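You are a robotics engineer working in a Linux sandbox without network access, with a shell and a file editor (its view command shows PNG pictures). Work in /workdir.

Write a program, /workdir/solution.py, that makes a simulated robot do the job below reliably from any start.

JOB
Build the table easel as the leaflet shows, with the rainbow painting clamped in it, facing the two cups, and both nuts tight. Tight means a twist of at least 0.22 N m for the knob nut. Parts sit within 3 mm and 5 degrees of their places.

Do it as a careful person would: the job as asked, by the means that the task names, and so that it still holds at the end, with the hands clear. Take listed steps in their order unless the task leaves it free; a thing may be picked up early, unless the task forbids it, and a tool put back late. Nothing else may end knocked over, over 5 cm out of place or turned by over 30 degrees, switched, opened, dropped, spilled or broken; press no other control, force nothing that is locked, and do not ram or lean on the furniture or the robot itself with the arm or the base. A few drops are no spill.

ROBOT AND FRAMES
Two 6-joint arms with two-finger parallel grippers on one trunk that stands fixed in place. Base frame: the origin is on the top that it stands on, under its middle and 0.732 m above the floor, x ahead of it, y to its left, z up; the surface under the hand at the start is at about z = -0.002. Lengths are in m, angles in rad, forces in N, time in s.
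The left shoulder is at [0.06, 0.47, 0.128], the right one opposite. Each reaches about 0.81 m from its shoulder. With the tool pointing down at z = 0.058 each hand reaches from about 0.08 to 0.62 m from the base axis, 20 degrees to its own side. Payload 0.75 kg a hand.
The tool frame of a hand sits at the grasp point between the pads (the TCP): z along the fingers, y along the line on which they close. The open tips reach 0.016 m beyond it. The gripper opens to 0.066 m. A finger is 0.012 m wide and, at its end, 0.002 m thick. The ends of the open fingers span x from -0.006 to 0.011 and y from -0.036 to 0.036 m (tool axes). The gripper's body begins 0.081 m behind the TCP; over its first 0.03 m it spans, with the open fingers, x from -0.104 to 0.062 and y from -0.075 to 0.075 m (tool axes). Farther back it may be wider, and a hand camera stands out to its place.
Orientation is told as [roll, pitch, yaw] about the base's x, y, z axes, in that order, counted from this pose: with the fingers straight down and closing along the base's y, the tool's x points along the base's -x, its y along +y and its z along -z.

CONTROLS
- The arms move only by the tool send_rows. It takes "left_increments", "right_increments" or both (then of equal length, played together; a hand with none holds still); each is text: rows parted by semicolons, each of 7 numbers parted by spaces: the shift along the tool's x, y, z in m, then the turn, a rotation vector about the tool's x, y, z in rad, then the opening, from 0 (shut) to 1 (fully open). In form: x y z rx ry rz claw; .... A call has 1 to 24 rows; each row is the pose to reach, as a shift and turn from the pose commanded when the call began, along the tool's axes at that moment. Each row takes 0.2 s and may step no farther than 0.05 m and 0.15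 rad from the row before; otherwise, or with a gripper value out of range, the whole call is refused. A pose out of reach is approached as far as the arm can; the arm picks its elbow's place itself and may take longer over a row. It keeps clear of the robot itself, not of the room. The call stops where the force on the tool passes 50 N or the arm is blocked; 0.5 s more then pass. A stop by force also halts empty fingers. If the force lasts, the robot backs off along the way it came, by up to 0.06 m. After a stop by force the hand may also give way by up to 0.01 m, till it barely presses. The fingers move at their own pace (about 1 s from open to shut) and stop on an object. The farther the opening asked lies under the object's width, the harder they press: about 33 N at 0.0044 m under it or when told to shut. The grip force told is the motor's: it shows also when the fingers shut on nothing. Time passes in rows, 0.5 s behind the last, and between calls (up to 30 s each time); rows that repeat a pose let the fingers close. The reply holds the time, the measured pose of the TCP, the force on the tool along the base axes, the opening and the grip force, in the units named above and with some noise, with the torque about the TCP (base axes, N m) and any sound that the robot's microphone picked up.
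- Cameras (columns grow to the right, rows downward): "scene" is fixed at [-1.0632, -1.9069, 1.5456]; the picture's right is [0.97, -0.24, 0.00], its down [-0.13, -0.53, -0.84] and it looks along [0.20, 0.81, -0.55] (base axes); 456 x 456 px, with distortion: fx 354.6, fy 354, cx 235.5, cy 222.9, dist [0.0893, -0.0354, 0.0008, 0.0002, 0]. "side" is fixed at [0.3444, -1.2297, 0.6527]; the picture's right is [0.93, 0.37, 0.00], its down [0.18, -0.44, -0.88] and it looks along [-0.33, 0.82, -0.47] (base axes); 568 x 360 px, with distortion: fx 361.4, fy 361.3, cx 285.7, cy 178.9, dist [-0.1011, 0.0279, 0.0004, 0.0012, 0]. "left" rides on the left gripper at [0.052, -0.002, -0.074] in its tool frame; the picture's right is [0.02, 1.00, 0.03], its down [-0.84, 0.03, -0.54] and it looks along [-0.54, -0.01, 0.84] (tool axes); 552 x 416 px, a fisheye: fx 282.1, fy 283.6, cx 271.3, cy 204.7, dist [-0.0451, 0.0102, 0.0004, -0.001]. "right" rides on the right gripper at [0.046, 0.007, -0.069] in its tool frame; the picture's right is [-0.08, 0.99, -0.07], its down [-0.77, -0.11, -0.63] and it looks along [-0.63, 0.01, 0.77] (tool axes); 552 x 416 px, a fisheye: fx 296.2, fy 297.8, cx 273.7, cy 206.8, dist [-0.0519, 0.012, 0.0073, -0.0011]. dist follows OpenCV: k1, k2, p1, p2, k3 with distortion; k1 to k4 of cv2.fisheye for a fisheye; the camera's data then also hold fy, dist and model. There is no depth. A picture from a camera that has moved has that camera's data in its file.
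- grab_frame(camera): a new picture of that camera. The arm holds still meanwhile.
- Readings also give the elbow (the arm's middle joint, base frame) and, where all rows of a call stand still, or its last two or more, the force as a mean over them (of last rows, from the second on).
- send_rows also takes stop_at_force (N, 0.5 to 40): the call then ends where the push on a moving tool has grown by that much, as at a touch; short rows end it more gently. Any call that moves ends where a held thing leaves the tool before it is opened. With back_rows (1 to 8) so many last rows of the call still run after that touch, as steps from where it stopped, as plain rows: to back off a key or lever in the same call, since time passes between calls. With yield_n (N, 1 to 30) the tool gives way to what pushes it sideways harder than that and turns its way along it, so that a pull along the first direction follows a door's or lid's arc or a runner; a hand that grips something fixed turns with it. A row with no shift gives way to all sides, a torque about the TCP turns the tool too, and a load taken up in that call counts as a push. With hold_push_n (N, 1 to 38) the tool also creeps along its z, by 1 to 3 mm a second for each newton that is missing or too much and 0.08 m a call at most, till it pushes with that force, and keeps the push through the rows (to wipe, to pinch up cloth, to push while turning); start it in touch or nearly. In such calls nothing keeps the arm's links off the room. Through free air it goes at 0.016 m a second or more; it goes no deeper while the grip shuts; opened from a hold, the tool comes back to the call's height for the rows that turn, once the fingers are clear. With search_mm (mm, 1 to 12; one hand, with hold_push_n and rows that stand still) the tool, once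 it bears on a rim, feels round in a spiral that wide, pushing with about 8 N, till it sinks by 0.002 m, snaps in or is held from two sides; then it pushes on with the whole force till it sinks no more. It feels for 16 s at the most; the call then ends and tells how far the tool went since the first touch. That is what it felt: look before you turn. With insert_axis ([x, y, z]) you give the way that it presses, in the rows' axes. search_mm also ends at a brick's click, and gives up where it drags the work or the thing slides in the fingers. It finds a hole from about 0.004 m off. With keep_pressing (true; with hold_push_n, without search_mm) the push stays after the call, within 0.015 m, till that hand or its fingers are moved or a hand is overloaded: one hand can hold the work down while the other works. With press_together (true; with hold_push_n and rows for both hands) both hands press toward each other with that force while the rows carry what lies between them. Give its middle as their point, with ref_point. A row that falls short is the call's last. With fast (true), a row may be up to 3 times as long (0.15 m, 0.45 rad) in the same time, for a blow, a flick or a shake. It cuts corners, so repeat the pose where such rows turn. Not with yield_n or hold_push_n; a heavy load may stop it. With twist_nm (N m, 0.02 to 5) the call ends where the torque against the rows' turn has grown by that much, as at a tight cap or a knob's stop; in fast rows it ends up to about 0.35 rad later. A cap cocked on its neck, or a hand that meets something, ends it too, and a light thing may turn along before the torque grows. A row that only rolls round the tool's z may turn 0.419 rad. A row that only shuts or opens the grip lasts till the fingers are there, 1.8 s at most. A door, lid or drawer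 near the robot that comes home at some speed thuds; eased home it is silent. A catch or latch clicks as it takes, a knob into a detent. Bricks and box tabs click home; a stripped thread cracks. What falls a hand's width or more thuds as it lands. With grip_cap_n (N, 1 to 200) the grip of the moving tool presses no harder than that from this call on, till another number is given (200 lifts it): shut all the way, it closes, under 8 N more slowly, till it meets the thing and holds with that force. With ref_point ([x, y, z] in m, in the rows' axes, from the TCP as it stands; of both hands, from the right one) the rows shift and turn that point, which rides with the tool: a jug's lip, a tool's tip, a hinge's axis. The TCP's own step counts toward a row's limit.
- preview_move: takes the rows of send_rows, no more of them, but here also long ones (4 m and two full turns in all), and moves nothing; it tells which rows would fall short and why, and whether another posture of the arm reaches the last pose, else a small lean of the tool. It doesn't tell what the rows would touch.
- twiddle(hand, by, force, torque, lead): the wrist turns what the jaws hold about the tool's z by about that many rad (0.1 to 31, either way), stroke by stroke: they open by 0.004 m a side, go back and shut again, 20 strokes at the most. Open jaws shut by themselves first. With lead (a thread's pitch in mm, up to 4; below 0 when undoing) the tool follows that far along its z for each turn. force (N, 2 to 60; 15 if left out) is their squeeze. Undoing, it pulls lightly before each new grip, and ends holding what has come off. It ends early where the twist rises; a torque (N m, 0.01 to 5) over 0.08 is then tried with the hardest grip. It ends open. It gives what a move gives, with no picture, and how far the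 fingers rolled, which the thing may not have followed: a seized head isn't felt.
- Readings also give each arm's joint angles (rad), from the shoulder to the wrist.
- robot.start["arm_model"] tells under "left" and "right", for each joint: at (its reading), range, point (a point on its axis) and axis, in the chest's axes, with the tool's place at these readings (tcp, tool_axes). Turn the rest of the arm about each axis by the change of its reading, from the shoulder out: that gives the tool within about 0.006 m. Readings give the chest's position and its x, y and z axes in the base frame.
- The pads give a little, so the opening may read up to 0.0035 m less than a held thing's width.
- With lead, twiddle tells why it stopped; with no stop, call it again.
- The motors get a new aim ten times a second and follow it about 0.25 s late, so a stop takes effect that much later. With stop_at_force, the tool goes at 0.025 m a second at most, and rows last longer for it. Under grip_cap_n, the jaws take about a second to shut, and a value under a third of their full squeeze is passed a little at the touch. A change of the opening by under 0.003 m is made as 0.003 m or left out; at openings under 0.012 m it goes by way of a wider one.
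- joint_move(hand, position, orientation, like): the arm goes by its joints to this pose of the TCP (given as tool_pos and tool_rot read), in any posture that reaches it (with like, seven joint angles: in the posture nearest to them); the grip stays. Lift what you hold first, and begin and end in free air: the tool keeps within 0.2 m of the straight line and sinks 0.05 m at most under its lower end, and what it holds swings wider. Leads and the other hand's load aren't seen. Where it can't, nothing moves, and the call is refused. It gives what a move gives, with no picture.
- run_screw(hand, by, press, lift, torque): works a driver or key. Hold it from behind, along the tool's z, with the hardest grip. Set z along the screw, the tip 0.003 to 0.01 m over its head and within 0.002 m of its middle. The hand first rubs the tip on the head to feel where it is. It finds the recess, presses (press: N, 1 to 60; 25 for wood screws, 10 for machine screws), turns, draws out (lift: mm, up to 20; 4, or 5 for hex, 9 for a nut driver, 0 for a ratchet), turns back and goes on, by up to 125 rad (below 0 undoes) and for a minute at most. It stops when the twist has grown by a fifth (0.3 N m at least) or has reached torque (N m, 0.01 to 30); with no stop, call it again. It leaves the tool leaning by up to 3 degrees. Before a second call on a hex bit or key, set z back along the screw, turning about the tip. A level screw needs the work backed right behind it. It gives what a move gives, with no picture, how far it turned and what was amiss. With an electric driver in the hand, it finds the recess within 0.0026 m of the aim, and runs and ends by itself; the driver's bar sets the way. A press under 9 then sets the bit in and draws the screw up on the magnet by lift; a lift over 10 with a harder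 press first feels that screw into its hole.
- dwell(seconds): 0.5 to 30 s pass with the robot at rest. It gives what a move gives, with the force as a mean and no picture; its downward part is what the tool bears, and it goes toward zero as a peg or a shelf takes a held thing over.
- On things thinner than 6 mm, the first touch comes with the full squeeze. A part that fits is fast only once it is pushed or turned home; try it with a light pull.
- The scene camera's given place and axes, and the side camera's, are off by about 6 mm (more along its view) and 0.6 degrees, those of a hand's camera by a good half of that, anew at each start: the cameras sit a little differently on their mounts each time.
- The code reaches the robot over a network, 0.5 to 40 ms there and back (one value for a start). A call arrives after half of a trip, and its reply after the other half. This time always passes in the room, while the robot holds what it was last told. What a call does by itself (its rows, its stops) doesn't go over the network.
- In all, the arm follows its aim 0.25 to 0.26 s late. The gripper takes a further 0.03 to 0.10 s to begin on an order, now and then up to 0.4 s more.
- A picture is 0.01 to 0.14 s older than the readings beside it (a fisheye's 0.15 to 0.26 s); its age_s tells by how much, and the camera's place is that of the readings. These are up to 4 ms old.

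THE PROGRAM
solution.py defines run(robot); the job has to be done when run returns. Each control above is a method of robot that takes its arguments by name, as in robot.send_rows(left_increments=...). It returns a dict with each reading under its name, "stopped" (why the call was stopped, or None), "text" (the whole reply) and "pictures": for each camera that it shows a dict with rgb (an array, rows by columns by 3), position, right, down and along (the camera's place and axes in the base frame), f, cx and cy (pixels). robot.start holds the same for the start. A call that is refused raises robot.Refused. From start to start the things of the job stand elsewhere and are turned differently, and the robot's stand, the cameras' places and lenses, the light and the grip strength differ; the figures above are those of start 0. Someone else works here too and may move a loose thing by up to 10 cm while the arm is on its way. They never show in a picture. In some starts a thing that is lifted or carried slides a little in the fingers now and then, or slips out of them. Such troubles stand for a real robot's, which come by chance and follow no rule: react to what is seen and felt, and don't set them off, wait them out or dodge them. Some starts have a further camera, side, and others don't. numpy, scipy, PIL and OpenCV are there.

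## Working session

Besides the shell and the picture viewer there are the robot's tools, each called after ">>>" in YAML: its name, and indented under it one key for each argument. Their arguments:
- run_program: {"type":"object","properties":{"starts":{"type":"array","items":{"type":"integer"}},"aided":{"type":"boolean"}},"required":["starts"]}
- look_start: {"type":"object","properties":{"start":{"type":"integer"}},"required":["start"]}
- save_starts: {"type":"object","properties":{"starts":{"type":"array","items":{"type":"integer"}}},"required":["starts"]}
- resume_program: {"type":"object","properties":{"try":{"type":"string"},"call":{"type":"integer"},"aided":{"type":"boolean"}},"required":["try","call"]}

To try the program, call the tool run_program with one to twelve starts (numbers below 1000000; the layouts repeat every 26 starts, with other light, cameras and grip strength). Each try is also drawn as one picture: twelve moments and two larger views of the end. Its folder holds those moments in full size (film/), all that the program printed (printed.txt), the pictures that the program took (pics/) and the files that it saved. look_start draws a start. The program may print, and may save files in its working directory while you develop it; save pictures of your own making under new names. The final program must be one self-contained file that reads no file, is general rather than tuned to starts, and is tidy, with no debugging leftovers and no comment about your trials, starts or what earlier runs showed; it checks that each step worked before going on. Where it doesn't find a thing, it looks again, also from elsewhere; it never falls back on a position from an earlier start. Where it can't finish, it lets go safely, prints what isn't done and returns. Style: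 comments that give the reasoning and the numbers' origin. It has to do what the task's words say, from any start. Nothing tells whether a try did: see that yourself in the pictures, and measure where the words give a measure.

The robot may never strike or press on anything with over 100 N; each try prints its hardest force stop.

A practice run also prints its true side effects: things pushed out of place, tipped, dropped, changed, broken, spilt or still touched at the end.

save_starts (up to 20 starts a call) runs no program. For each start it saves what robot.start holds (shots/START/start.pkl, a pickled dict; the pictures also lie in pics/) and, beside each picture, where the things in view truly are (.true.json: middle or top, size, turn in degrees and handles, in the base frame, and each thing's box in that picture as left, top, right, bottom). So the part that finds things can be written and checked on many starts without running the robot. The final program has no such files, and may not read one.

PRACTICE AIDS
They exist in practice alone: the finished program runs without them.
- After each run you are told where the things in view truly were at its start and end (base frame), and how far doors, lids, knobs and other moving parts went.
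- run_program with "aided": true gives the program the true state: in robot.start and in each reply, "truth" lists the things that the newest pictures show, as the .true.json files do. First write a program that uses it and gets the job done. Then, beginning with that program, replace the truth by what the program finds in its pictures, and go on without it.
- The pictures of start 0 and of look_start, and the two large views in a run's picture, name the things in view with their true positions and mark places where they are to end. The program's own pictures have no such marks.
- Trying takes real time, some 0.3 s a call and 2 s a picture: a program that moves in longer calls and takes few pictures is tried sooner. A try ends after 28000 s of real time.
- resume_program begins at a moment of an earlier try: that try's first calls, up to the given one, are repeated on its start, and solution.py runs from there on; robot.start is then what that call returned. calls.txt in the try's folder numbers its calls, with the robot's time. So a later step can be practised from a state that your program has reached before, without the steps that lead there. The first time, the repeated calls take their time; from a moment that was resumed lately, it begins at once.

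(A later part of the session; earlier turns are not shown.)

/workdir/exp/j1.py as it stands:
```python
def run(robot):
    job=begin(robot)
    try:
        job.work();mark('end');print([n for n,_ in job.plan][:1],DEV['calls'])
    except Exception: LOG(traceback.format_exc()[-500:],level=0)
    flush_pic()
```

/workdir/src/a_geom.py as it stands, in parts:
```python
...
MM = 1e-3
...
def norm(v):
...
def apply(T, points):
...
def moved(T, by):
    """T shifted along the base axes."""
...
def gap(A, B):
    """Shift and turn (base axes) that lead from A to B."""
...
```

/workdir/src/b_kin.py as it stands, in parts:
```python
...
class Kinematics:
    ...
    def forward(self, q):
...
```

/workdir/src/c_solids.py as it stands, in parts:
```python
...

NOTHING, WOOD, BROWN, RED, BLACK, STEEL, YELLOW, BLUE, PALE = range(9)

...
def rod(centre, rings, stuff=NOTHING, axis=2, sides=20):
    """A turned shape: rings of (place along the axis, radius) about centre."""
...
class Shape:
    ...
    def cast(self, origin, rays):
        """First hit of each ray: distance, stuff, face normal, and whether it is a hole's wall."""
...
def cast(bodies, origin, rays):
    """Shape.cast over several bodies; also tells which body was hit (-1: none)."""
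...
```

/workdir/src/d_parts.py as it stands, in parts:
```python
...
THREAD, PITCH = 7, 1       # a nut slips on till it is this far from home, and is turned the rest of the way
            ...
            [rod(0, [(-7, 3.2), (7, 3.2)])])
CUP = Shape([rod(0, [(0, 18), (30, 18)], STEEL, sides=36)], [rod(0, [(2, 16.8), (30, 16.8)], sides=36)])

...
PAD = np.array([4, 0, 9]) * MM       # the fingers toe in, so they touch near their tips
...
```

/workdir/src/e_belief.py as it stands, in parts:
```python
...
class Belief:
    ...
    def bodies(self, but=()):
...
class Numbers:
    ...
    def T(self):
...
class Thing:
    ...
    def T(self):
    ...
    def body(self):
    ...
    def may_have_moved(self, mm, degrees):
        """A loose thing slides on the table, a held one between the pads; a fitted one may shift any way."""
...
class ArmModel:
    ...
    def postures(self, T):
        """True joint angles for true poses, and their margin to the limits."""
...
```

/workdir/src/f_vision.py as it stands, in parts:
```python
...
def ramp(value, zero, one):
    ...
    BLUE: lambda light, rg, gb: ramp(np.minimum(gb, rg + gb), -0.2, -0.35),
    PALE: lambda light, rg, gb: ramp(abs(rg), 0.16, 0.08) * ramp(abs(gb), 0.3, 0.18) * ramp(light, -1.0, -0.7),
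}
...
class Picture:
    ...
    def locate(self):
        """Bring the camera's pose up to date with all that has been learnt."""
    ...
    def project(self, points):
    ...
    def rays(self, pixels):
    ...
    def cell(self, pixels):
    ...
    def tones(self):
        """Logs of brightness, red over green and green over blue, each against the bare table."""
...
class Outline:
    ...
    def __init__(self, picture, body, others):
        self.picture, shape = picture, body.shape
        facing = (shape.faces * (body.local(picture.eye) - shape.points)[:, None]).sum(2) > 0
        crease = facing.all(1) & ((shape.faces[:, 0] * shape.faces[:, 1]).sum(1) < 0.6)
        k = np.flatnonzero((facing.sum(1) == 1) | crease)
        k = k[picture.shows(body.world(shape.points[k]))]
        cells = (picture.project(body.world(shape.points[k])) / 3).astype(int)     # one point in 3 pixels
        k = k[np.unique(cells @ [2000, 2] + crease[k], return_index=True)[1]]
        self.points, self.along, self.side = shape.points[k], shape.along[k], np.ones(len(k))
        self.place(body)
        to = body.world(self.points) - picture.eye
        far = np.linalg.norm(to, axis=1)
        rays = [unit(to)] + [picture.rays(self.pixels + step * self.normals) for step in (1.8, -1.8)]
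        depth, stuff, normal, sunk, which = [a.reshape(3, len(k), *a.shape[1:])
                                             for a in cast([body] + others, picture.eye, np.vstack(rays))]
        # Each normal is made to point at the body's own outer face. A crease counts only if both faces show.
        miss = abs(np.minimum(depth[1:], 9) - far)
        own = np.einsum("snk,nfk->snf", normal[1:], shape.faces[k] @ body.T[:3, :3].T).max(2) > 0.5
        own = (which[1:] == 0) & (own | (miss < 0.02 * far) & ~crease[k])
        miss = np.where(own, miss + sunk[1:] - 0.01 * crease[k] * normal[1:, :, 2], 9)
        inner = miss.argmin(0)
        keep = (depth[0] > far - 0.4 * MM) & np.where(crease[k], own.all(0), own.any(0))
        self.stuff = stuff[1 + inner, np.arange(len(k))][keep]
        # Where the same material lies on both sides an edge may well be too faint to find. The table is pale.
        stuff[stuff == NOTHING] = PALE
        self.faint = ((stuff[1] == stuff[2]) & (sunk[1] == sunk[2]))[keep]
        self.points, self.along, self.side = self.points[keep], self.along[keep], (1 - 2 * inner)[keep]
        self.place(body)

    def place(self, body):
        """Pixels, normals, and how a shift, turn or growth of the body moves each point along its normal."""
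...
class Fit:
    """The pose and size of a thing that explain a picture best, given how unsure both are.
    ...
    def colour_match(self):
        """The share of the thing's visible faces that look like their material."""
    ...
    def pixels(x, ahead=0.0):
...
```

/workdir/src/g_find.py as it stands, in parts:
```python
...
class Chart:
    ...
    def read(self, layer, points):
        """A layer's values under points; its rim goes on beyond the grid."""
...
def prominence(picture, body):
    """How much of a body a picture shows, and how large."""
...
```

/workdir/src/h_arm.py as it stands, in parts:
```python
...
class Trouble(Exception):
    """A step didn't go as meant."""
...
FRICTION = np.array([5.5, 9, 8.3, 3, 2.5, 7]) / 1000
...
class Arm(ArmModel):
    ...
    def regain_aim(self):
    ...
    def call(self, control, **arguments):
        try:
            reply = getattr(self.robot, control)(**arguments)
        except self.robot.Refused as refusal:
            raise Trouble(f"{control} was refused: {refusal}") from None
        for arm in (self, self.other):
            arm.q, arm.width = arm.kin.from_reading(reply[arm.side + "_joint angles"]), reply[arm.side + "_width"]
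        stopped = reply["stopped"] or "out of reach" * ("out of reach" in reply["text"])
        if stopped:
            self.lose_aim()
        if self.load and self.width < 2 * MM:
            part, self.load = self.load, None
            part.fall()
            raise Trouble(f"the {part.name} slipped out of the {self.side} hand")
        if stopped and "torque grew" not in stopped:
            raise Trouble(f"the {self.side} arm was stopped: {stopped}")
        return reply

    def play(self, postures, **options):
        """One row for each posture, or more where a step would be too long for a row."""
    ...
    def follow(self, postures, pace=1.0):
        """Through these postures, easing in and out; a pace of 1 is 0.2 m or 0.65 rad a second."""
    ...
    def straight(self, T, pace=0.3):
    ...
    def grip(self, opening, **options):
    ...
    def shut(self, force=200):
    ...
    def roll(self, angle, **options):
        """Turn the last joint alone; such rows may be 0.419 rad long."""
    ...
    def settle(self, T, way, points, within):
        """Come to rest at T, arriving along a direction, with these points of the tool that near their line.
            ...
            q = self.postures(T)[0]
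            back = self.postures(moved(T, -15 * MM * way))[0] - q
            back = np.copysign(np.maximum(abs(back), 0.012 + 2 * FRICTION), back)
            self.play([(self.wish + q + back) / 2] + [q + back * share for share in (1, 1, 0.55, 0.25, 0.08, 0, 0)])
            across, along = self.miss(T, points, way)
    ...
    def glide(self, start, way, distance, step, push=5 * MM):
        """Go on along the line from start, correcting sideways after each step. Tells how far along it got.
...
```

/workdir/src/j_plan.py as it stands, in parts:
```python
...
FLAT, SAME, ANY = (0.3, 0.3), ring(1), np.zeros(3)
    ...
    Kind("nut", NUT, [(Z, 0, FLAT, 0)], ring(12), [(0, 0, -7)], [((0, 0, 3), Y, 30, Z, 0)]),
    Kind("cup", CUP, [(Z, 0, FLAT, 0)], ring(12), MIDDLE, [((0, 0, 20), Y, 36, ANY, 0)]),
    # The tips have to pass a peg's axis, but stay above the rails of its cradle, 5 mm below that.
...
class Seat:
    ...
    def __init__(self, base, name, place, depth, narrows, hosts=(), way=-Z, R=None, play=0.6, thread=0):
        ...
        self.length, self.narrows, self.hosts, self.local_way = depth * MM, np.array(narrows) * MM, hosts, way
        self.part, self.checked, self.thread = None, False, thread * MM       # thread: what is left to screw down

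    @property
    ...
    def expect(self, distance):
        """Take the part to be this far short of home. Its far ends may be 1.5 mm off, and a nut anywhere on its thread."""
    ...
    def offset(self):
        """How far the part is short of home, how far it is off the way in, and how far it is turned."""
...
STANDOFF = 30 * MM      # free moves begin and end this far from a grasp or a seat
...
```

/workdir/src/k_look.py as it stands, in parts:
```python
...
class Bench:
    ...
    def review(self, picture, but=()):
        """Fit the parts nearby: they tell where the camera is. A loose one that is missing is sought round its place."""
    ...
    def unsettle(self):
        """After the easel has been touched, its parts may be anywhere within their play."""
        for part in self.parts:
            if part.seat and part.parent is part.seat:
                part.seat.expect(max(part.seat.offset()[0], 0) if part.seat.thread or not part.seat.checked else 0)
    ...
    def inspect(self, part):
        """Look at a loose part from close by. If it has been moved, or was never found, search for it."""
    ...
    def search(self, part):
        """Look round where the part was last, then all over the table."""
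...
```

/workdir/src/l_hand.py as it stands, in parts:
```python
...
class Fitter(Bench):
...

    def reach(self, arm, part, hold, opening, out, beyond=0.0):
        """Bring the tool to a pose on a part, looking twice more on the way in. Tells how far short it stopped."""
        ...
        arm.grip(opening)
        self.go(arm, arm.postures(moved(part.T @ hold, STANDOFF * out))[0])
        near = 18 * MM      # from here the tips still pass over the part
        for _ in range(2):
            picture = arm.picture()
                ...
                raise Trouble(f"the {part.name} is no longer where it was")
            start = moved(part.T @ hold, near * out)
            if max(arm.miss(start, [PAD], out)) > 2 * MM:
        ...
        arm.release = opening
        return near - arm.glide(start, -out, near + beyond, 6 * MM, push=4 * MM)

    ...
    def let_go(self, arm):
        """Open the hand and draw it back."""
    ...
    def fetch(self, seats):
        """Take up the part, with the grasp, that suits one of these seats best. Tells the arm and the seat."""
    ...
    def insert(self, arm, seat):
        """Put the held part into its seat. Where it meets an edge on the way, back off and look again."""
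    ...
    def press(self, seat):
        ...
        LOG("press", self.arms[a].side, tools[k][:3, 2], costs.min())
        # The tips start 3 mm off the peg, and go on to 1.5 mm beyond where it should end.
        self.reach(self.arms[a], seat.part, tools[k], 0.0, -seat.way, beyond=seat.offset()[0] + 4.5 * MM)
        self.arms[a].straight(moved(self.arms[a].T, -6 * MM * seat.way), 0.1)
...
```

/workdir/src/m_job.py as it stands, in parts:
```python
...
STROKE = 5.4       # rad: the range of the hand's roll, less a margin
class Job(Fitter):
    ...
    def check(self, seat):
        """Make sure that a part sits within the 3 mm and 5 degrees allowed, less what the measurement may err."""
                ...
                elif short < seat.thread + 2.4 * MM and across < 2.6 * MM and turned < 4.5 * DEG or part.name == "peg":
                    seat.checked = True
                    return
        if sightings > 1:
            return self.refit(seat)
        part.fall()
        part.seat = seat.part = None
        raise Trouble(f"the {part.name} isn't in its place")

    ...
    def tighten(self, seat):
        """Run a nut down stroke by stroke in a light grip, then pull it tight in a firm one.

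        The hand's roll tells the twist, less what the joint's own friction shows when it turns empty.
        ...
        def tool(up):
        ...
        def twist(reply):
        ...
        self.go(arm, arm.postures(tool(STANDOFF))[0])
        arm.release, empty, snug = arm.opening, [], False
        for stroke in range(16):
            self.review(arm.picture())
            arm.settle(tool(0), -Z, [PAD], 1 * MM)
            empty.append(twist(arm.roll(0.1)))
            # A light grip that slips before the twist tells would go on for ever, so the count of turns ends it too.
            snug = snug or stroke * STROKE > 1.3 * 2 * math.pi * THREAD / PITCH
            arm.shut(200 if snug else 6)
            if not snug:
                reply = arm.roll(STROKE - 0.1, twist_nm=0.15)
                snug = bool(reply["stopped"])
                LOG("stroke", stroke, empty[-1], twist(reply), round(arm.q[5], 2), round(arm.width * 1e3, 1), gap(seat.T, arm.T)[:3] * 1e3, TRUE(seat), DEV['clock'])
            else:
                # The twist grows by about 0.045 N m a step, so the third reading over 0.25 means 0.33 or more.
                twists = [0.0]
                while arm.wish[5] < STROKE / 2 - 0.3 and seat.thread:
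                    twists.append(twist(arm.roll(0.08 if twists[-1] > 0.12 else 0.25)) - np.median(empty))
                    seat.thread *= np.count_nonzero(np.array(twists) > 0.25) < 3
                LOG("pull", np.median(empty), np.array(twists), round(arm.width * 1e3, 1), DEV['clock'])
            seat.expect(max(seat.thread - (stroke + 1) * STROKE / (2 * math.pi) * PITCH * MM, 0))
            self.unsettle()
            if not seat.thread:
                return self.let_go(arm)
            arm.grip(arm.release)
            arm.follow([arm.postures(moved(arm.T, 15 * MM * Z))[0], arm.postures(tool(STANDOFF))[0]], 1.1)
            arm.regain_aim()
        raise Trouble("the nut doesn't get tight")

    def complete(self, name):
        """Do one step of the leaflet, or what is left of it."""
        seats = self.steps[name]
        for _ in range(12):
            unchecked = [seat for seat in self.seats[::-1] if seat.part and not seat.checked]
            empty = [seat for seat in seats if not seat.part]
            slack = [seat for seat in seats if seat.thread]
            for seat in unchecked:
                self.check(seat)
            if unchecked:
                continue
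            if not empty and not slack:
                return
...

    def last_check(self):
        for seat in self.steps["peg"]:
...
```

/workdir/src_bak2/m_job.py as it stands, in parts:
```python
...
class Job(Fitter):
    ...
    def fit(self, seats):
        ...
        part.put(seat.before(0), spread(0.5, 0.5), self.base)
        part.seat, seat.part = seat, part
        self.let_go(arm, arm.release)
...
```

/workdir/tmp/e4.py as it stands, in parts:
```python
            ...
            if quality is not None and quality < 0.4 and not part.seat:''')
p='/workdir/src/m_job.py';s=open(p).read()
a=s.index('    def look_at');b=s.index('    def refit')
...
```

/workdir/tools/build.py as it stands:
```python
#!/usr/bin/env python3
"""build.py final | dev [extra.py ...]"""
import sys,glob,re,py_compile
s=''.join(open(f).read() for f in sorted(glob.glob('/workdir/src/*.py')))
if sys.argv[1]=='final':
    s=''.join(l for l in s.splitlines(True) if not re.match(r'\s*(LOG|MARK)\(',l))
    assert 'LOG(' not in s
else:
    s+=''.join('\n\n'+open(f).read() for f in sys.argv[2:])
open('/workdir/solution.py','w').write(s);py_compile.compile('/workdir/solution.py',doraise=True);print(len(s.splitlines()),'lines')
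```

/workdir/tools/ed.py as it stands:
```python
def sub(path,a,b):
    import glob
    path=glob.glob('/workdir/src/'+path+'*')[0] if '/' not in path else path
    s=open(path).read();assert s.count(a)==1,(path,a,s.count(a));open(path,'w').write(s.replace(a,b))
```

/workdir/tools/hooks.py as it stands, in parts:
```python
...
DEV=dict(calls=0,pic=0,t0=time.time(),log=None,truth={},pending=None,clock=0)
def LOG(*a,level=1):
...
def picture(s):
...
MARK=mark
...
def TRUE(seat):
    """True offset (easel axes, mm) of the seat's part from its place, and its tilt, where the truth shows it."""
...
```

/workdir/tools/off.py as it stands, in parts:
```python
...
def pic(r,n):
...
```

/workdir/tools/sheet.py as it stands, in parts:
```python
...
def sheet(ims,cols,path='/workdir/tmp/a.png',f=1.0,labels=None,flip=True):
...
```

```bash
cd /workdir && tools/lg 037 1004 1480 | grep -vE "PIC|settle|insert miss" | sed -E 's/([0-9]\.[0-9]{2})[0-9]+/\1/g; s/  +/ /g' | cut -c1-170
```

```text
1004 MARK nut real 0 cpu 1 clock 0 rss 96
1006 look_at nut 0.93 [8.39 0.15 0.69] TRUE [ 0.5 -2.7 7.5] tilt 1
1009 look_at nut 0.89 [8.37 0.2 0.55] TRUE [ 0.1 -2.9 7.5] tilt 1
1014 look_at peg 0.74 [0.53 0.24 1.55] TRUE [ 2. -0.7 0.1] tilt 86
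1020 look_at peg 0.79 [1.08 0.04 3.26] TRUE [-1.1 -0.9 0.1] tilt 86
1020 press right [-0.54 -0.54 0.64] 0.15
1040 look_at peg 0.87 [0.01 0.16 1.04] TRUE [ 0.8 -2. 0.1] tilt 87
1040 MARK nut real 59 cpu 5 clock 1682.0 rss 243
1049 stroke 0 0.11 0.1 2.63 30.8 [-1.04 -1.29 13.76] TRUE [ 3.1 -3.1 7.5] tilt 1 1704.1
1058 stroke 1 0.1 0.12 2.63 31.0 [-1.27 -1.17 15.44] TRUE [ 1.1 -3. 6.5] tilt 1 1725.5
1067 stroke 2 0.11 0.09 2.64 28.9 [-3.14 -0.29 13.57] TRUE [ 0.1 -2.9 5.5] tilt 1 1747.0
1075 stroke 3 0.08 0.06 2.63 30.2 [-3.11 -1.3 13.48] TRUE [ 0.1 -2.9 4.5] tilt 1 1767.3
1083 stroke 4 0.12 0.14 2.63 31.0 [-2.69 -0.99 13.48] TRUE [ 0.1 -2.9 4.5] tilt 1 1786.5
1091 stroke 5 0.1 0.13 2.63 30.2 [-1.8 -0.36 13.3 ] TRUE [ 1.1 -2. 3.5] tilt 0 1807.1
1099 stroke 6 0.06 0.1 2.64 28.9 [-3.17 -1.62 13.53] TRUE [ 0.1 -1.9 2.5] tilt 0 1827.3
1107 stroke 7 0.07 0.13 2.63 30.6 [-1.91 -0.14 13.17] TRUE [ 0.1 -1.9 1.5] tilt 0 1846.3
1115 SAID send_rows ['stopped in row 7 (right hand): the torque grew by the amount asked; the commanded pose is now the measured one'] stopped in row 7 (right hand): the 
1115 stroke 8 0.09 -0.21 -0.23 30.2 [-1.88 -1.83 13.22] TRUE [ 1.1 -2. 0.5] tilt 0 1865.2
1127 pull 0.1 [0. 0.49 0.62 0.58] 28.9 1883.1
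1133 look_at nut 0.42 [0. 0. 0.] TRUE [ 0.1 -2.9 0.5] tilt 1
1135 look_at nut 0.7 [0.97 0.28 1.37] TRUE [ 0.1 -2.9 0.5] tilt 1
1138 look_at peg 0.42 [0. 0. 0.] TRUE [ 4. -0.8 -0.9] tilt 85
1140 look_at peg 0.76 [3.35 0.1 1.47] TRUE [ 4. -0.8 -0.9] tilt 85
1140 press left [-0.54 0.54 0.64] 0.15
1158 look_at peg 0.68 [2.15 2.01 3.04] TRUE [ 3. -0.7 0.1] tilt 86
1158 press left [-0.54 0.54 0.64] 0.15
1177 look_at peg 0.89 [0.65 0.37 3.62] TRUE [ 0.9 -1.6 0.1] tilt 87
1181 look_at peg 0.86 [0.88 0.23 2.09] TRUE [-1.2 -1.9 0.1] tilt 87
1181 MARK nut real 331 cpu 16 clock 1985.7 rss 408
1195 stroke 0 0.04 0.06 2.72 30.6 [ 0.77 0.64 12.42] TRUE [-0.5 -2.6 7.5] tilt 1 2017.4
1203 stroke 1 0.1 0.09 2.72 28.9 [ 0.85 0.2 12.6 ] TRUE [ 1.5 -2.8 6.5] tilt 1 2036.6
1213 stroke 2 0.08 0.01 2.72 29.6 [-0.44 0.02 13.57] TRUE [ 0.5 -2.7 5.5] tilt 1 2060.2
1221 stroke 3 0.07 0.1 2.72 31.0 [-0.37 -0.67 13.53] TRUE [ 0.5 -2.7 4.5] tilt 1 2080.2
1230 stroke 4 0.09 0.04 2.72 30.6 [ 1.04 2.19 13.9 ] TRUE [ 0.5 -2.7 4.5] tilt 1 2102.4
1238 stroke 5 0.04 0.07 2.72 28.9 [-0.4 1.44 13.25] TRUE [ 0.5 -2.7 3.5] tilt 1 2121.4
1248 stroke 6 0.06 0.09 2.72 30.0 [ 0.03 1.1 14.73] TRUE [-0.5 -2.6 2.5] tilt 1 2144.9
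1256 stroke 7 0.07 0.08 2.72 31.0 [ 0.15 1.31 14.1 ] TRUE [ 1.5 -3.8 1.5] tilt 1 2164.6
1264 SAID send_rows ['stopped in row 9 (left hand): the held thing left the tool; the commanded pose is now the measured one'] stopped in row 9 (left hand): the held thin
1264 TROUBLE the left arm was stopped: stopped in row 9 (left hand): the held thing left the tool; the commanded pose is now the measured one
1266 MARK nut real 536 cpu 21 clock 2187.5 rss 408
1270 look_at nut 0.42 [0.86 0.59 1.9 ] TRUE [-0.1 -1.9 0.5] tilt 1
1273 look_at nut 0.5 [ 0.53 10.38 1.35] TRUE [-0.1 -1.9 0.5] tilt 1
1277 look_at nut 0.57 [3.22 8.31 0.84] TRUE [-0.1 -1.9 0.5] tilt 1
1279 look_at nut 0.55 [3.09 9.5 0.6 ] TRUE [-0.1 -1.9 0.5] tilt 1
1279 take left nut [0. 0. 5.06] [-0.43 0.25 -0.87] [-0.75 0.43 0.5 ]
1289 gone [ 0.05 -2.46 -1.85 -0.3 0.51 -0.08] width 28.7
1293 TROUBLE the nut doesn't come out
1295 MARK nut real 579 cpu 26 clock 2240.2 rss 408
1298 look_at nut 0.79 [1.82 0.26 0.86] TRUE [-0.1 -2.9 0.5] tilt 1
1300 look_at peg 0.83 [0.81 0.04 0.7 ] TRUE [ 1.1 -0.9 0.1] tilt 87
1304 look_at peg 0.59 [0.79 0.04 4.39] TRUE [-0.9 -1.6 0.1] tilt 87
1304 MARK nut real 594 cpu 29 clock 2261.4 rss 408
1313 SAID send_rows ['stopped in row 2 (left hand): the torque grew by the amount asked; the commanded pose is now the measured one'] stopped in row 2 (left hand): the to
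1313 stroke 0 0.05 -0.2 -2.51 29.1 [ 0.06 -1.36 14.22] TRUE [-0.1 -2.9 0.5] tilt 1 2280.0
1323 pull 0.05 [0. 0.53 0.59 0.65] 28.1 2290.0
1330 look_at nut 0.86 [0.71 0.13 1.2 ] TRUE [-0.1 -2.9 0.5] tilt 1
1332 look_at peg 0.57 [1.14 0.14 3.19] TRUE [ 1.2 -1.9 0.1] tilt 87
1332 press left [-0.32 0.13 0.94] 0.18
1354 look_at peg 0.73 [-0.55 1.43 1.86] TRUE [-0.1 -0.7 0.1] tilt 89
1358 look_at peg 0.85 [1.15 0.1 3.3 ] TRUE [-1.5 -1. 0.1] tilt 87
1358 press right [-0.32 -0.13 0.94] 0.23
1376 look_at peg 0.79 [-0.29 0.31 1.92] TRUE [-0.4 -1.9 0.1] tilt 87
1376 MARK cup real 698 cpu 35 clock 2391.7 rss 408
1376 MARK cup real 698 cpu 35 clock 2391.7 rss 408
1378 fetch cup direct 0.72 by table 4.40 here 0.21 finish 0.34
1378 take right cup [ 0. 0. 20.] [-0.22 -0.13 -0.97] [-0.84 -0.48 0.26]
1394 gone [-0.63 1.53 -1.38 -0.45 0.15 7.55] width 35.3
1409 entered 6.6 of 5.1
1411 short [-0.72 0.86 7.94]
1417 look_at cup 0.42 [0. 0. 0.] TRUE [ 0.6 0.2 -0. ] tilt 0
1419 look_at cup 0.42 [0. 0. 0.] TRUE [ 0.6 0.2 -0. ] tilt 0
1424 look_at cup 0.63 [0.19 0.23 1.3 ] TRUE [ 0.6 0.2 -0. ] tilt 0
1428 look_at peg 0.6 [0.03 0.54 2.45] TRUE [ 0.9 -0.6 0.1] tilt 88
1432 look_at peg 0.82 [0.26 0.16 3.49] TRUE [-0.4 -1.9 0.1] tilt 87
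1432 MARK cup real 786 cpu 42 clock 2504.1 rss 490
1435 fetch cup direct 0.55 by table 4.27 here 0.21 finish 0.33
1435 take right cup [ 0. 0. 20.] [-0.26 0. -0.97] [-0.97 0. 0.26]
1442 TROUBLE the cup is no longer where it was
1442 MARK cup real 799 cpu 44 clock 2522.3 rss 502
1447 look_at peg 0.78 [0.2 0.39 1.7 ] TRUE [ 0.9 -0.6 0.1] tilt 88
1453 look_at peg 0.81 [0.49 0.02 3.38] TRUE [-0.4 -1.9 0.1] tilt 87
1453 MARK cup real 817 cpu 45 clock 2551.7 rss 502
1456 lost cup 0.20
```

```bash
cd /workdir && tools/lg 037 1432 1442 2 | grep -E "cup|PIC|settle|glide"| cut -c1-150 | tail -22;  tools/lg 037 1146 1158 2 | grep glide;  tools/lg 037 1411 1424 2 | grep -E "PIC"; sed -n 1434,1444p runs/037_start9/calls.txt | cut -c1-150
```

```text
1432 PIC 221 right
1432   fit cup 0.1 56 0.51 1.3
1432 MARK cup real 786 cpu 42 clock 2504.1 rss 490
1435 PIC 222 right
1435   fit cup 0.1 140 0.73 1.2
1435   fit cup 3 148 0.7 0.8
1435 cup cand 0.95 [ 326. -552.   15.] 0 0.7
1435 cup cand 0.4 [ 339. -587.   15.] 0 0.15
1435 cup cand 0.34 [ 311. -582.   15.] 0 0.23
1435 cup cand 0.24 [ 306. -522.   15.] 0 0.08
1435 fetch cup direct 0.5519832123399586 by table 4.273960337576754 here 0.21895501853787167 finish 0.333028193802087
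1435 take right cup [ 0.  0. 20.] [-0.26  0.   -0.97] [-0.97  0.    0.26]
1438 PIC 223 right
1438   fit cup 0.1 85 0.74 1.1
1438   fit cup 3 84 0.7 0.9
1441 settle 3 1.1 0.5
1442 PIC 224 right
1442   fit cup 0.1 98 0.11 1.6
1442   fit cup 3 108 0.33 3.0
1442 TROUBLE the cup is no longer where it was
1442 MARK cup real 799 cpu 44 clock 2522.3 rss 502
1148   glide 5.9 [-0.2 -5.9  0.6 -0.6  2.7 -2.4] [-4.4, 3.9, 2.2]
1149   glide 11.9 [  0.6 -11.7  -0.1   1.4   4.6  -1.7] [-4.8, 4.0, 0.8]
1150   glide 17.9 [  1.8 -17.6   0.9   2.4   0.8   0. ] [-4.6, 4.0, 1.4]
1151   glide 23.9 [  2.  -19.8   0.    5.8   2.9  -2.4] [-5.9, 10.4, 2.4]
1417 PIC 217 left
1419 PIC 218 left
1424 PIC 219 right
1434 2510.2 s send_rows
1435 2510.2 s grab_frame
1436 2512.2 s send_rows
1437 2515.7 s send_rows
1438 2515.7 s grab_frame
1439 2518.0 s send_rows
1440 2520.1 s send_rows
1441 2522.3 s send_rows
1442 2522.3 s grab_frame
1443 2525.0 s send_rows
1444 2528.8 s send_rows
```

```bash
cd /workdir && tools/py tools/off.py 037 217,218,222,223,224,227 "f=1.15,cols=3"
```

```text
(no output)
```

View /workdir/tmp/a.png

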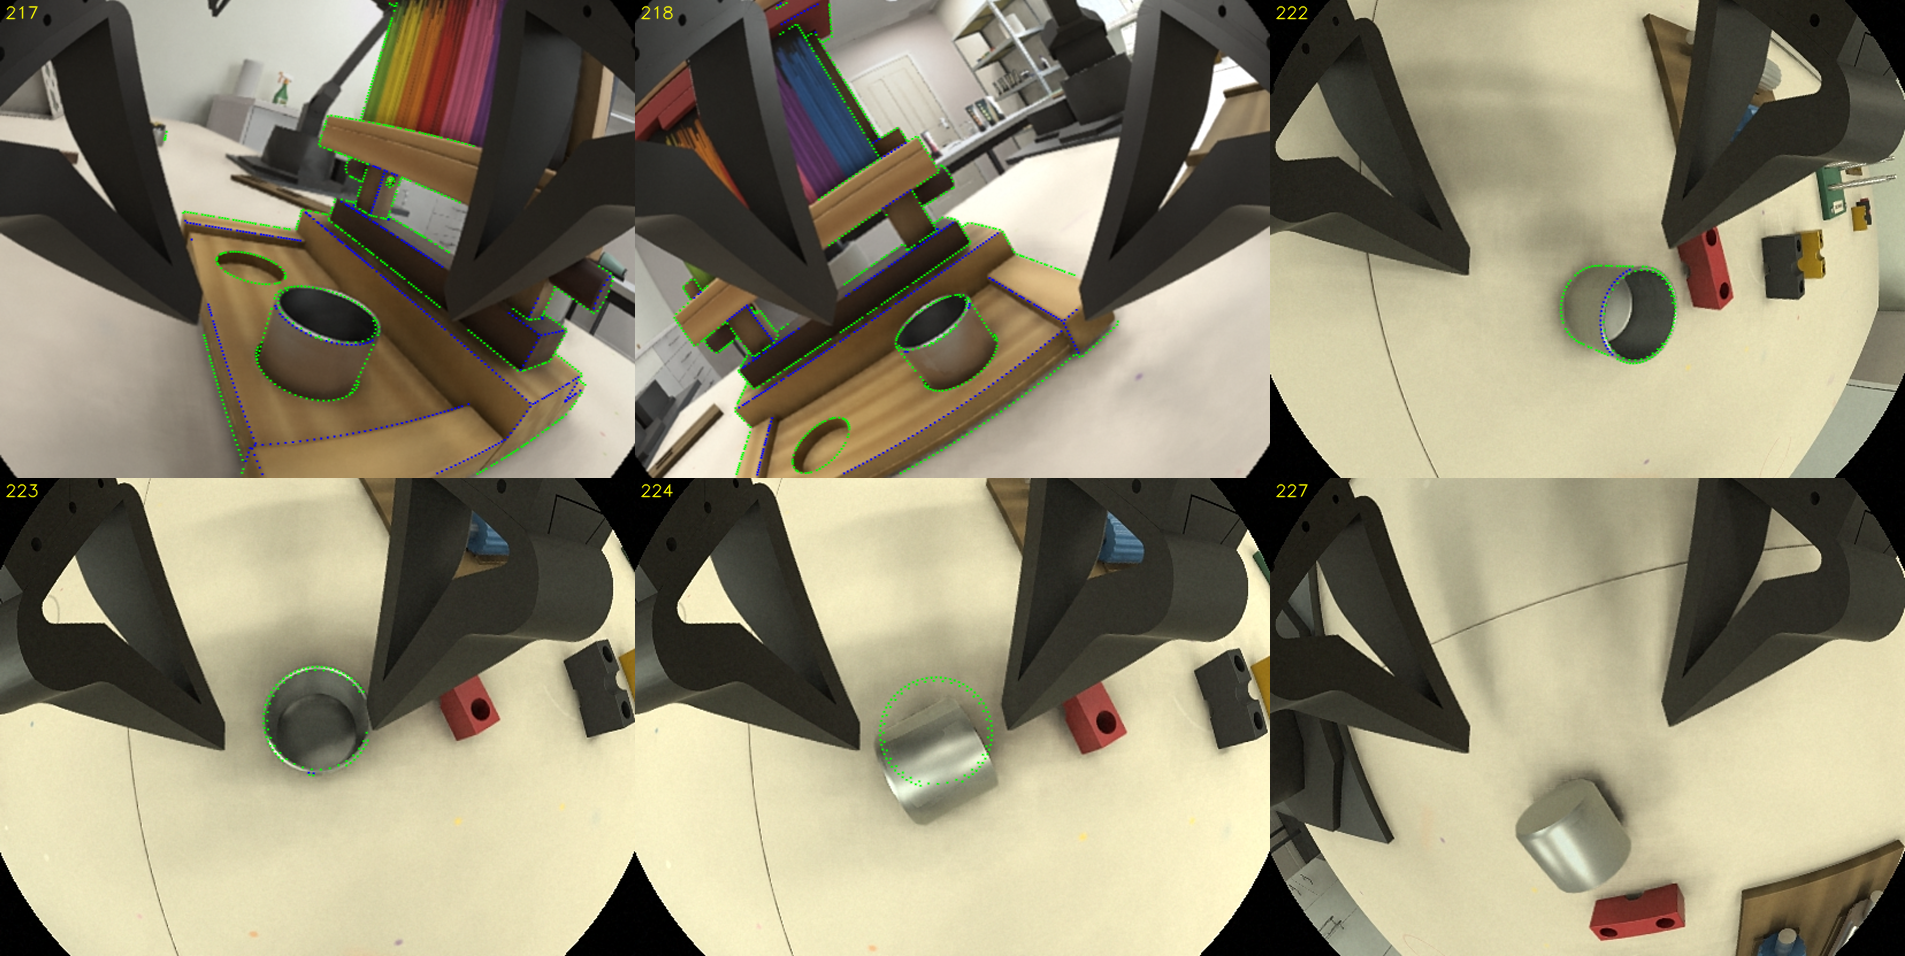

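```bash
cd /workdir && cat > tmp/v1.py <<'EOF'
from off import *
for n in (217,218,219,222,223):
    p,job,tr=pic('037',n);p.locate()
    cup=min([q for q in job.parts if q.name=='cup'],key=lambda q:norm(q.T[:3,3]-p.eye))
    u=p.project(cup.body.middle)+np.random.uniform(-50,50,(3000,2));d,s,nn,sunk,w=cast([cup.body]+job.belief.bodies(but=[cup]),p.eye,p.rays(u))
    k=(w==0)&~sunk
    f=Fit(p,cup)
    print(n,[np.percentile(t[p.cell(u[k])],[5,50,95]) for t in p.tones()],round(f.quality,2),round(f.colour_match(),2))
EOF
tools/py tmp/v1.py
```

```text
217 [array([-1.11, -0.64, -0.47]), array([0.05, 0.18, 0.2 ]), array([0.04, 0.2 , 0.3 ])] 0.58 0.87
218 [array([-1.22, -0.63, -0.5 ]), array([0.03, 0.18, 0.22]), array([0.04, 0.21, 0.33])] 0.64 0.75
219 [array([-1.32, -0.79, -0.36]), array([-0.01,  0.18,  0.23]), array([-0.02,  0.21,  0.33])] 0.79 0.81
222 [array([-0.76, -0.56, -0.34]), array([-0.05, -0.01,  0.01]), array([-0.05,  0.03,  0.05])] 0.74 1.0
223 [array([-1.42, -0.5 , -0.09]), array([-0.06, -0.03, -0.01]), array([-0.08, -0.04, -0.  ])] 0.75 1.0
```

```bash
cd /workdir && cat > tools/why.py <<'EOF'
"""why.py RUN pic:part ... : zoomed view of a part's fit; green = edge found, red = missed, cyan/magenta = faint ones"""
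from off import *
def why(run,n,name,size=460):
    p,job,tr=pic(run,n);p.locate()
    part=max([q for q in job.parts if q.name.startswith(name) and q.known],key=lambda q:prominence(p,q.body))
    f=Fit(p,part);o=f.outline;o.place(f.body());off,seen=o.search(1.5);ok=ramp(seen,.1,.35)*ramp(abs(off),1.5,.7)>.5
    c=(o.pixels.max(0)+o.pixels.min(0))/2;r=np.ptp(o.pixels,axis=0).max()/2+10;z=size/(2*r)
    M=np.array([[z,0,size/2-z*c[0]],[0,z,size/2-z*c[1]]])
    im=cv2.warpAffine((255*(p.rgb/255)**.7).astype(np.uint8),M,(size,size),flags=cv2.INTER_CUBIC)
    for u,g,s in zip(o.pixels,ok,o.faint): cv2.circle(im,tuple(int(16*a) for a in M@np.r_[u,1]),24,[[(255,0,0),(255,0,255)],[(0,255,0),(0,255,255)]][int(g)][int(s)],-1,cv2.LINE_AA,4)
    print(n,name,f.count,round(f.quality,2),round(f.colour_match(),2));return im
if __name__=='__main__':
    a=sys.argv;ims=[why(*(([a[1]] if x.count(':')==1 else [])+[int(y) if y.isdigit() and y[0]!='0' else y for y in x.split(':')])) for x in a[2:]];sheet(ims,min(4,len(ims)))
EOF
tools/py tools/why.py 037 217:cup 218:cup 222:cup 223:cup 217:paint 218:paint 220:peg 221:peg
```

```text
217 cup 105 0.58 0.84
218 cup 90 0.64 0.73
222 cup 148 0.74 1.0
223 cup 84 0.75 1.0
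217 paint 36 0.86 1.0
218 paint 51 0.85 0.77
220 peg 36 0.82 0.75
221 peg 33 0.92 0.94
```

View /workdir/tmp/a.png

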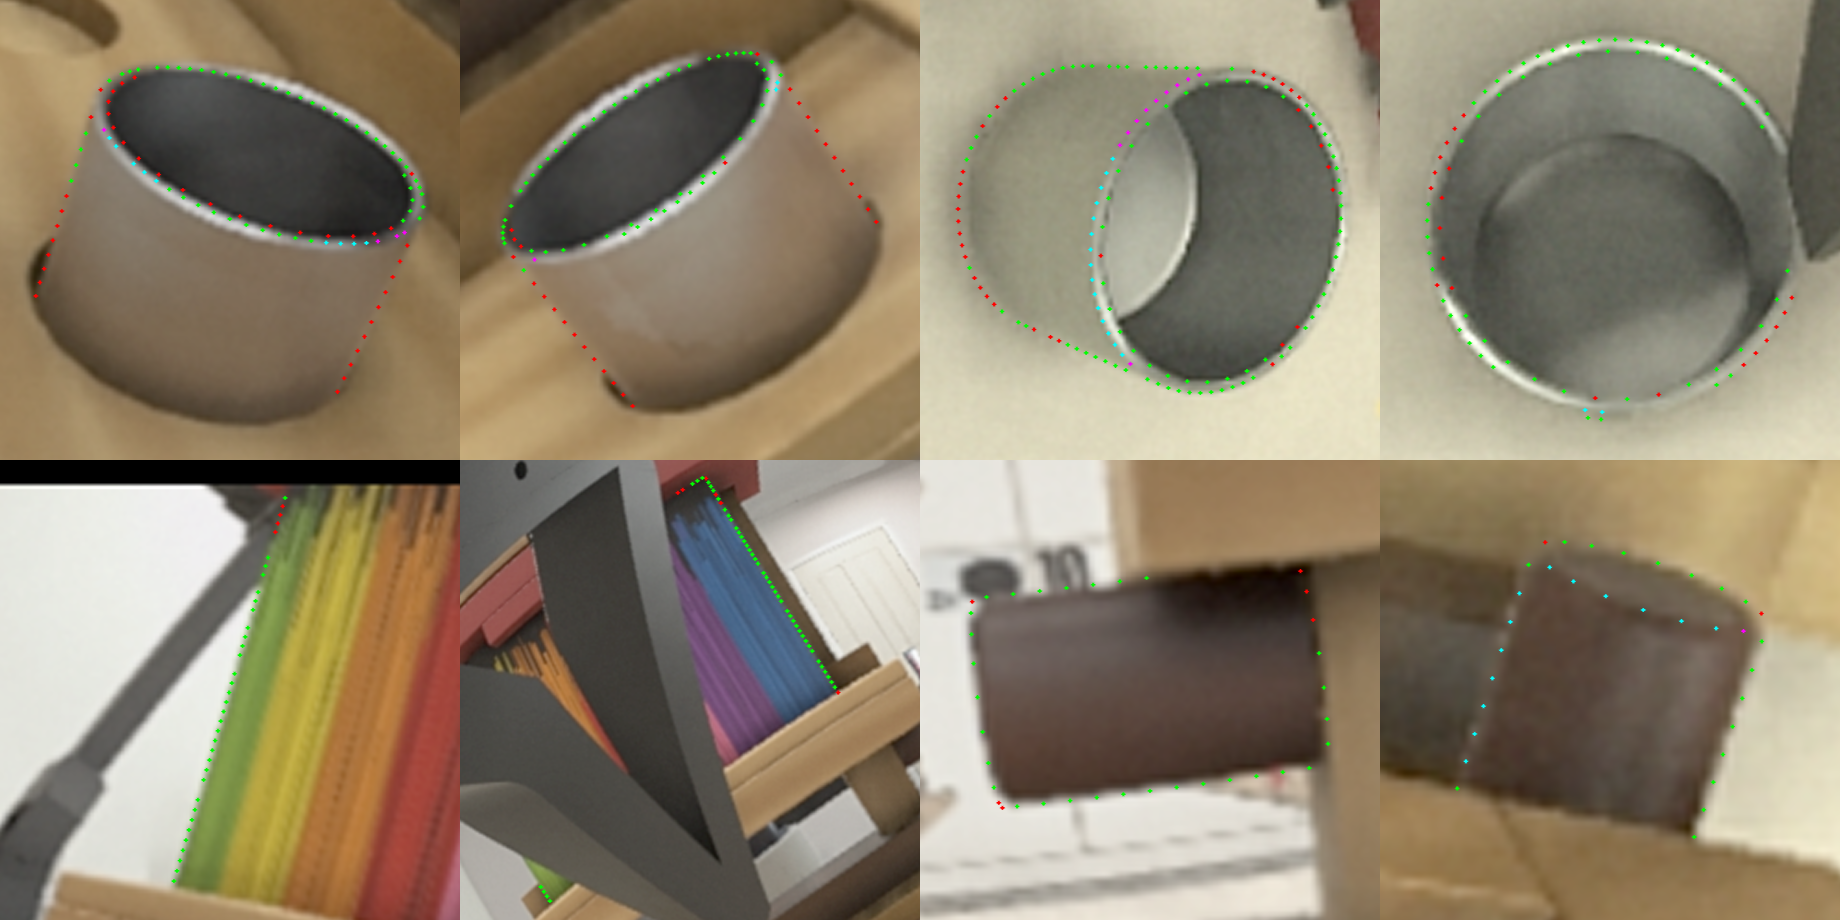

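```bash
cd /workdir && cat > tmp/e5.py <<'EOF'
from ed import sub
sub('c_','BLUE, PALE = range(9)','BLUE, PALE, MIRROR = range(10)')
sub('d_','CUP = Shape([rod(0, [(0, 18), (30, 18)], STEEL, sides=36)], [rod(0, [(2, 16.8), (30, 16.8)], sides=36)])',
 'CUP = Shape([rod(0, [(0, 18), (29, 18)], MIRROR, sides=36), rod(0, [(29, 18), (30, 18)], STEEL, sides=36)],\n            [rod(0, [(2, 16.9), (30, 16.9)], sides=36)])')
sub('f_','''    PALE: lambda''','''    MIRROR: lambda light, rg, gb: ramp(abs(rg - 0.07), 0.25, 0.17) * ramp(abs(gb - 0.07), 0.38, 0.28),
    PALE: lambda''')
sub('f_','''        # Where the same material lies on both sides an edge may well be too faint to find. The table is pale.
''','''        # With the same material on both sides, or a mirror on one, an edge may be too faint to find. The table is pale.
''')
sub('f_','(sunk[1] == sunk[2]))[keep]','(sunk[1] == sunk[2]))[keep] | (self.stuff == MIRROR)')
sub('j_','[((0, 0, 20), Y, 36, ANY, 0)]','[((0, 0, 22), Y, 36, ANY, 0)]')
sub('h_','''            back = self.postures(moved(T, -15 * MM * way))[0] - q
            back = np.copysign(np.maximum(abs(back), 0.012 + 2 * FRICTION), back)
''','''            for distance in np.array([15, 20, 26, 34]) * MM:
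                back = self.postures(moved(T, -distance * way))[0] - q
                back = np.copysign(np.maximum(abs(back), 0.012 + 2 * FRICTION), back)
                if min((apply(T, points) - apply(self.root @ self.kin.forward(q + back), points)) @ way) > 10 * MM:
                    break
''')
sub('h_','''        if stopped and "torque grew" not in stopped:''','''        if stopped and not ("twist_nm" in arguments and ("torque grew" in stopped or "left the tool" in stopped)):''')
sub('l_','''out, beyond=0.0):''','''out, beyond=0.0, push=4 * MM):''')
sub('l_','''        near = 18 * MM      # from here the tips still pass over the part
''','')
sub('l_','hold, near * out)','hold, STANDOFF * out)')
sub('l_','return near - arm.glide(start, -out, near + beyond, 6 * MM, push=4 * MM)','return STANDOFF - arm.glide(start, -out, STANDOFF + beyond, 8 * MM, push)')
sub('l_','''and go on to 1.5 mm beyond where it should end.''','''and go on to 2.5 mm beyond where it should end, as the upright yields.''')
sub('l_','beyond=seat.offset()[0] + 4.5 * MM)','seat.offset()[0] + 5.5 * MM, push=7 * MM)')
sub('k_','''within their play."""
''','''within their play."""
        self.base.may_have_moved(1, 0.7)
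''')
sub('j_','''        self.part, self.checked, self.thread = None, False, thread * MM       # thread: what is left to screw down
''','''        self.part, self.checked = None, False
        self.thread, self.strokes = thread * MM, 0       # the most that is left to screw down; it is 0 once tight
''')
p='/workdir/src/m_job.py';s=open(p).read()
a=s.index('        arm.release, empty, snug = ');b=s.index('    def last_check')
s=s[:a]+'''        arm.release, empty, snug = arm.opening, [], False
        while seat.thread and (snug or len(empty) < 5):
            seat.strokes += 1
            left = seat.thread - seat.strokes * STROKE / (2 * math.pi) * PITCH * MM
            if left < -2 * seat.thread:
                raise Trouble("the nut doesn't get tight")
            self.review(arm.picture())
            arm.settle(tool(0), -Z, [PAD], 1 * MM)
            empty.append(twist(arm.roll(0.1)))
            if snug or left < -2 * MM:      # a light grip may slip before the twist tells
                arm.shut()
                # The twist grows by about 0.04 N m a step and is read to 0.025: three readings over 0.27 are no chance.
                twists = np.zeros(0)
                while seat.thread and arm.wish[5] < STROKE / 2:
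                    twists = np.append(twists, twist(arm.roll(0.07)) - np.mean(empty))
                    if sum(twists > 0.27) > 2 or twists[-1] > 0.4:
                        seat.thread = 0
                LOG("pull", np.mean(empty), twists, round(arm.width * 1e3, 1), DEV['clock'])
            else:
                arm.shut(6)
                snug = bool(arm.roll(STROKE - 0.1, twist_nm=0.15)["stopped"])
                LOG("stroke", seat.strokes, empty[-1], twist(DEV['reply']), round(arm.q[5], 2), round(arm.width * 1e3, 1), gap(seat.T, arm.T)[:3] * 1e3, TRUE(seat))
            arm.wish = arm.posture
            arm.grip(arm.release)
            arm.straight(moved(arm.T, 15 * MM * Z))
            seat.expect(np.clip(left, 0, seat.thread))
            self.unsettle()
            arm.regain_aim()
            if seat.thread:
                arm.follow([arm.postures(tool(STANDOFF))[0]], 1.1)
        self.let_go(arm)

    def complete(self, name):
        """Do one step of the leaflet, or what is left of it."""
        seats = self.steps[name]
        for _ in range(40):
            unchecked = [seat for seat in self.seats if seat.part and not seat.checked]
            empty = [seat for seat in self.seats[:self.seats.index(seats[-1]) + 1] if not seat.part]
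            slack = [seat for seat in seats if seat.thread]
            if self.base.missed:
                self.inspect(self.base)
            elif unchecked:
                self.check(unchecked[-1])
            elif empty or slack:
                MARK(name)
                if empty:
                    self.insert(*self.fetch([seat for seat in empty if seat.kind is empty[0].kind]))
                else:
                    self.tighten(slack[0])
                    slack[0].checked = bool(slack[0].thread)
                # The pegs sit loosely, and walk outward whenever the frame is handled.
                for seat in self.steps["peg"]:
                    seat.checked &= name in ("peg", "cup")
            else:
                return
        raise Trouble(f"the {name} doesn't stay in its place")

'''+s[b:]
s=s.replace('''        """Run a nut down stroke by stroke in a light grip, then pull it tight in a firm one.
''','''        """Run a nut down by five strokes in a light grip; if it gets snug in them, pull it tight in a firm one.
''').replace('''                    seat.checked = True
                    return
''','''                    seat.checked = True
                    return
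            if look == 1:
                self.inspect(self.base)
                self.unsettle()
''').replace('''        part.seat = seat.part = None
        raise Trouble(f"the {part.name} isn't''','''        part.seat = seat.part = None
        raise Trouble(f"the {part.name} isn't''')
open(p,'w').write(s)
sub('l_','part.seat, seat.part = seat, part','part.seat, seat.part, seat.checked = seat, part, False')
EOF
tools/py tmp/e5.py && tools/build.py dev tools/hooks.py exp/j1.py; (while true; do free -m | awk '/Mem/{print $3}'; sleep 10; done > tmp/mem.txt 2>&1 &)
```

```text
2469 lines
```

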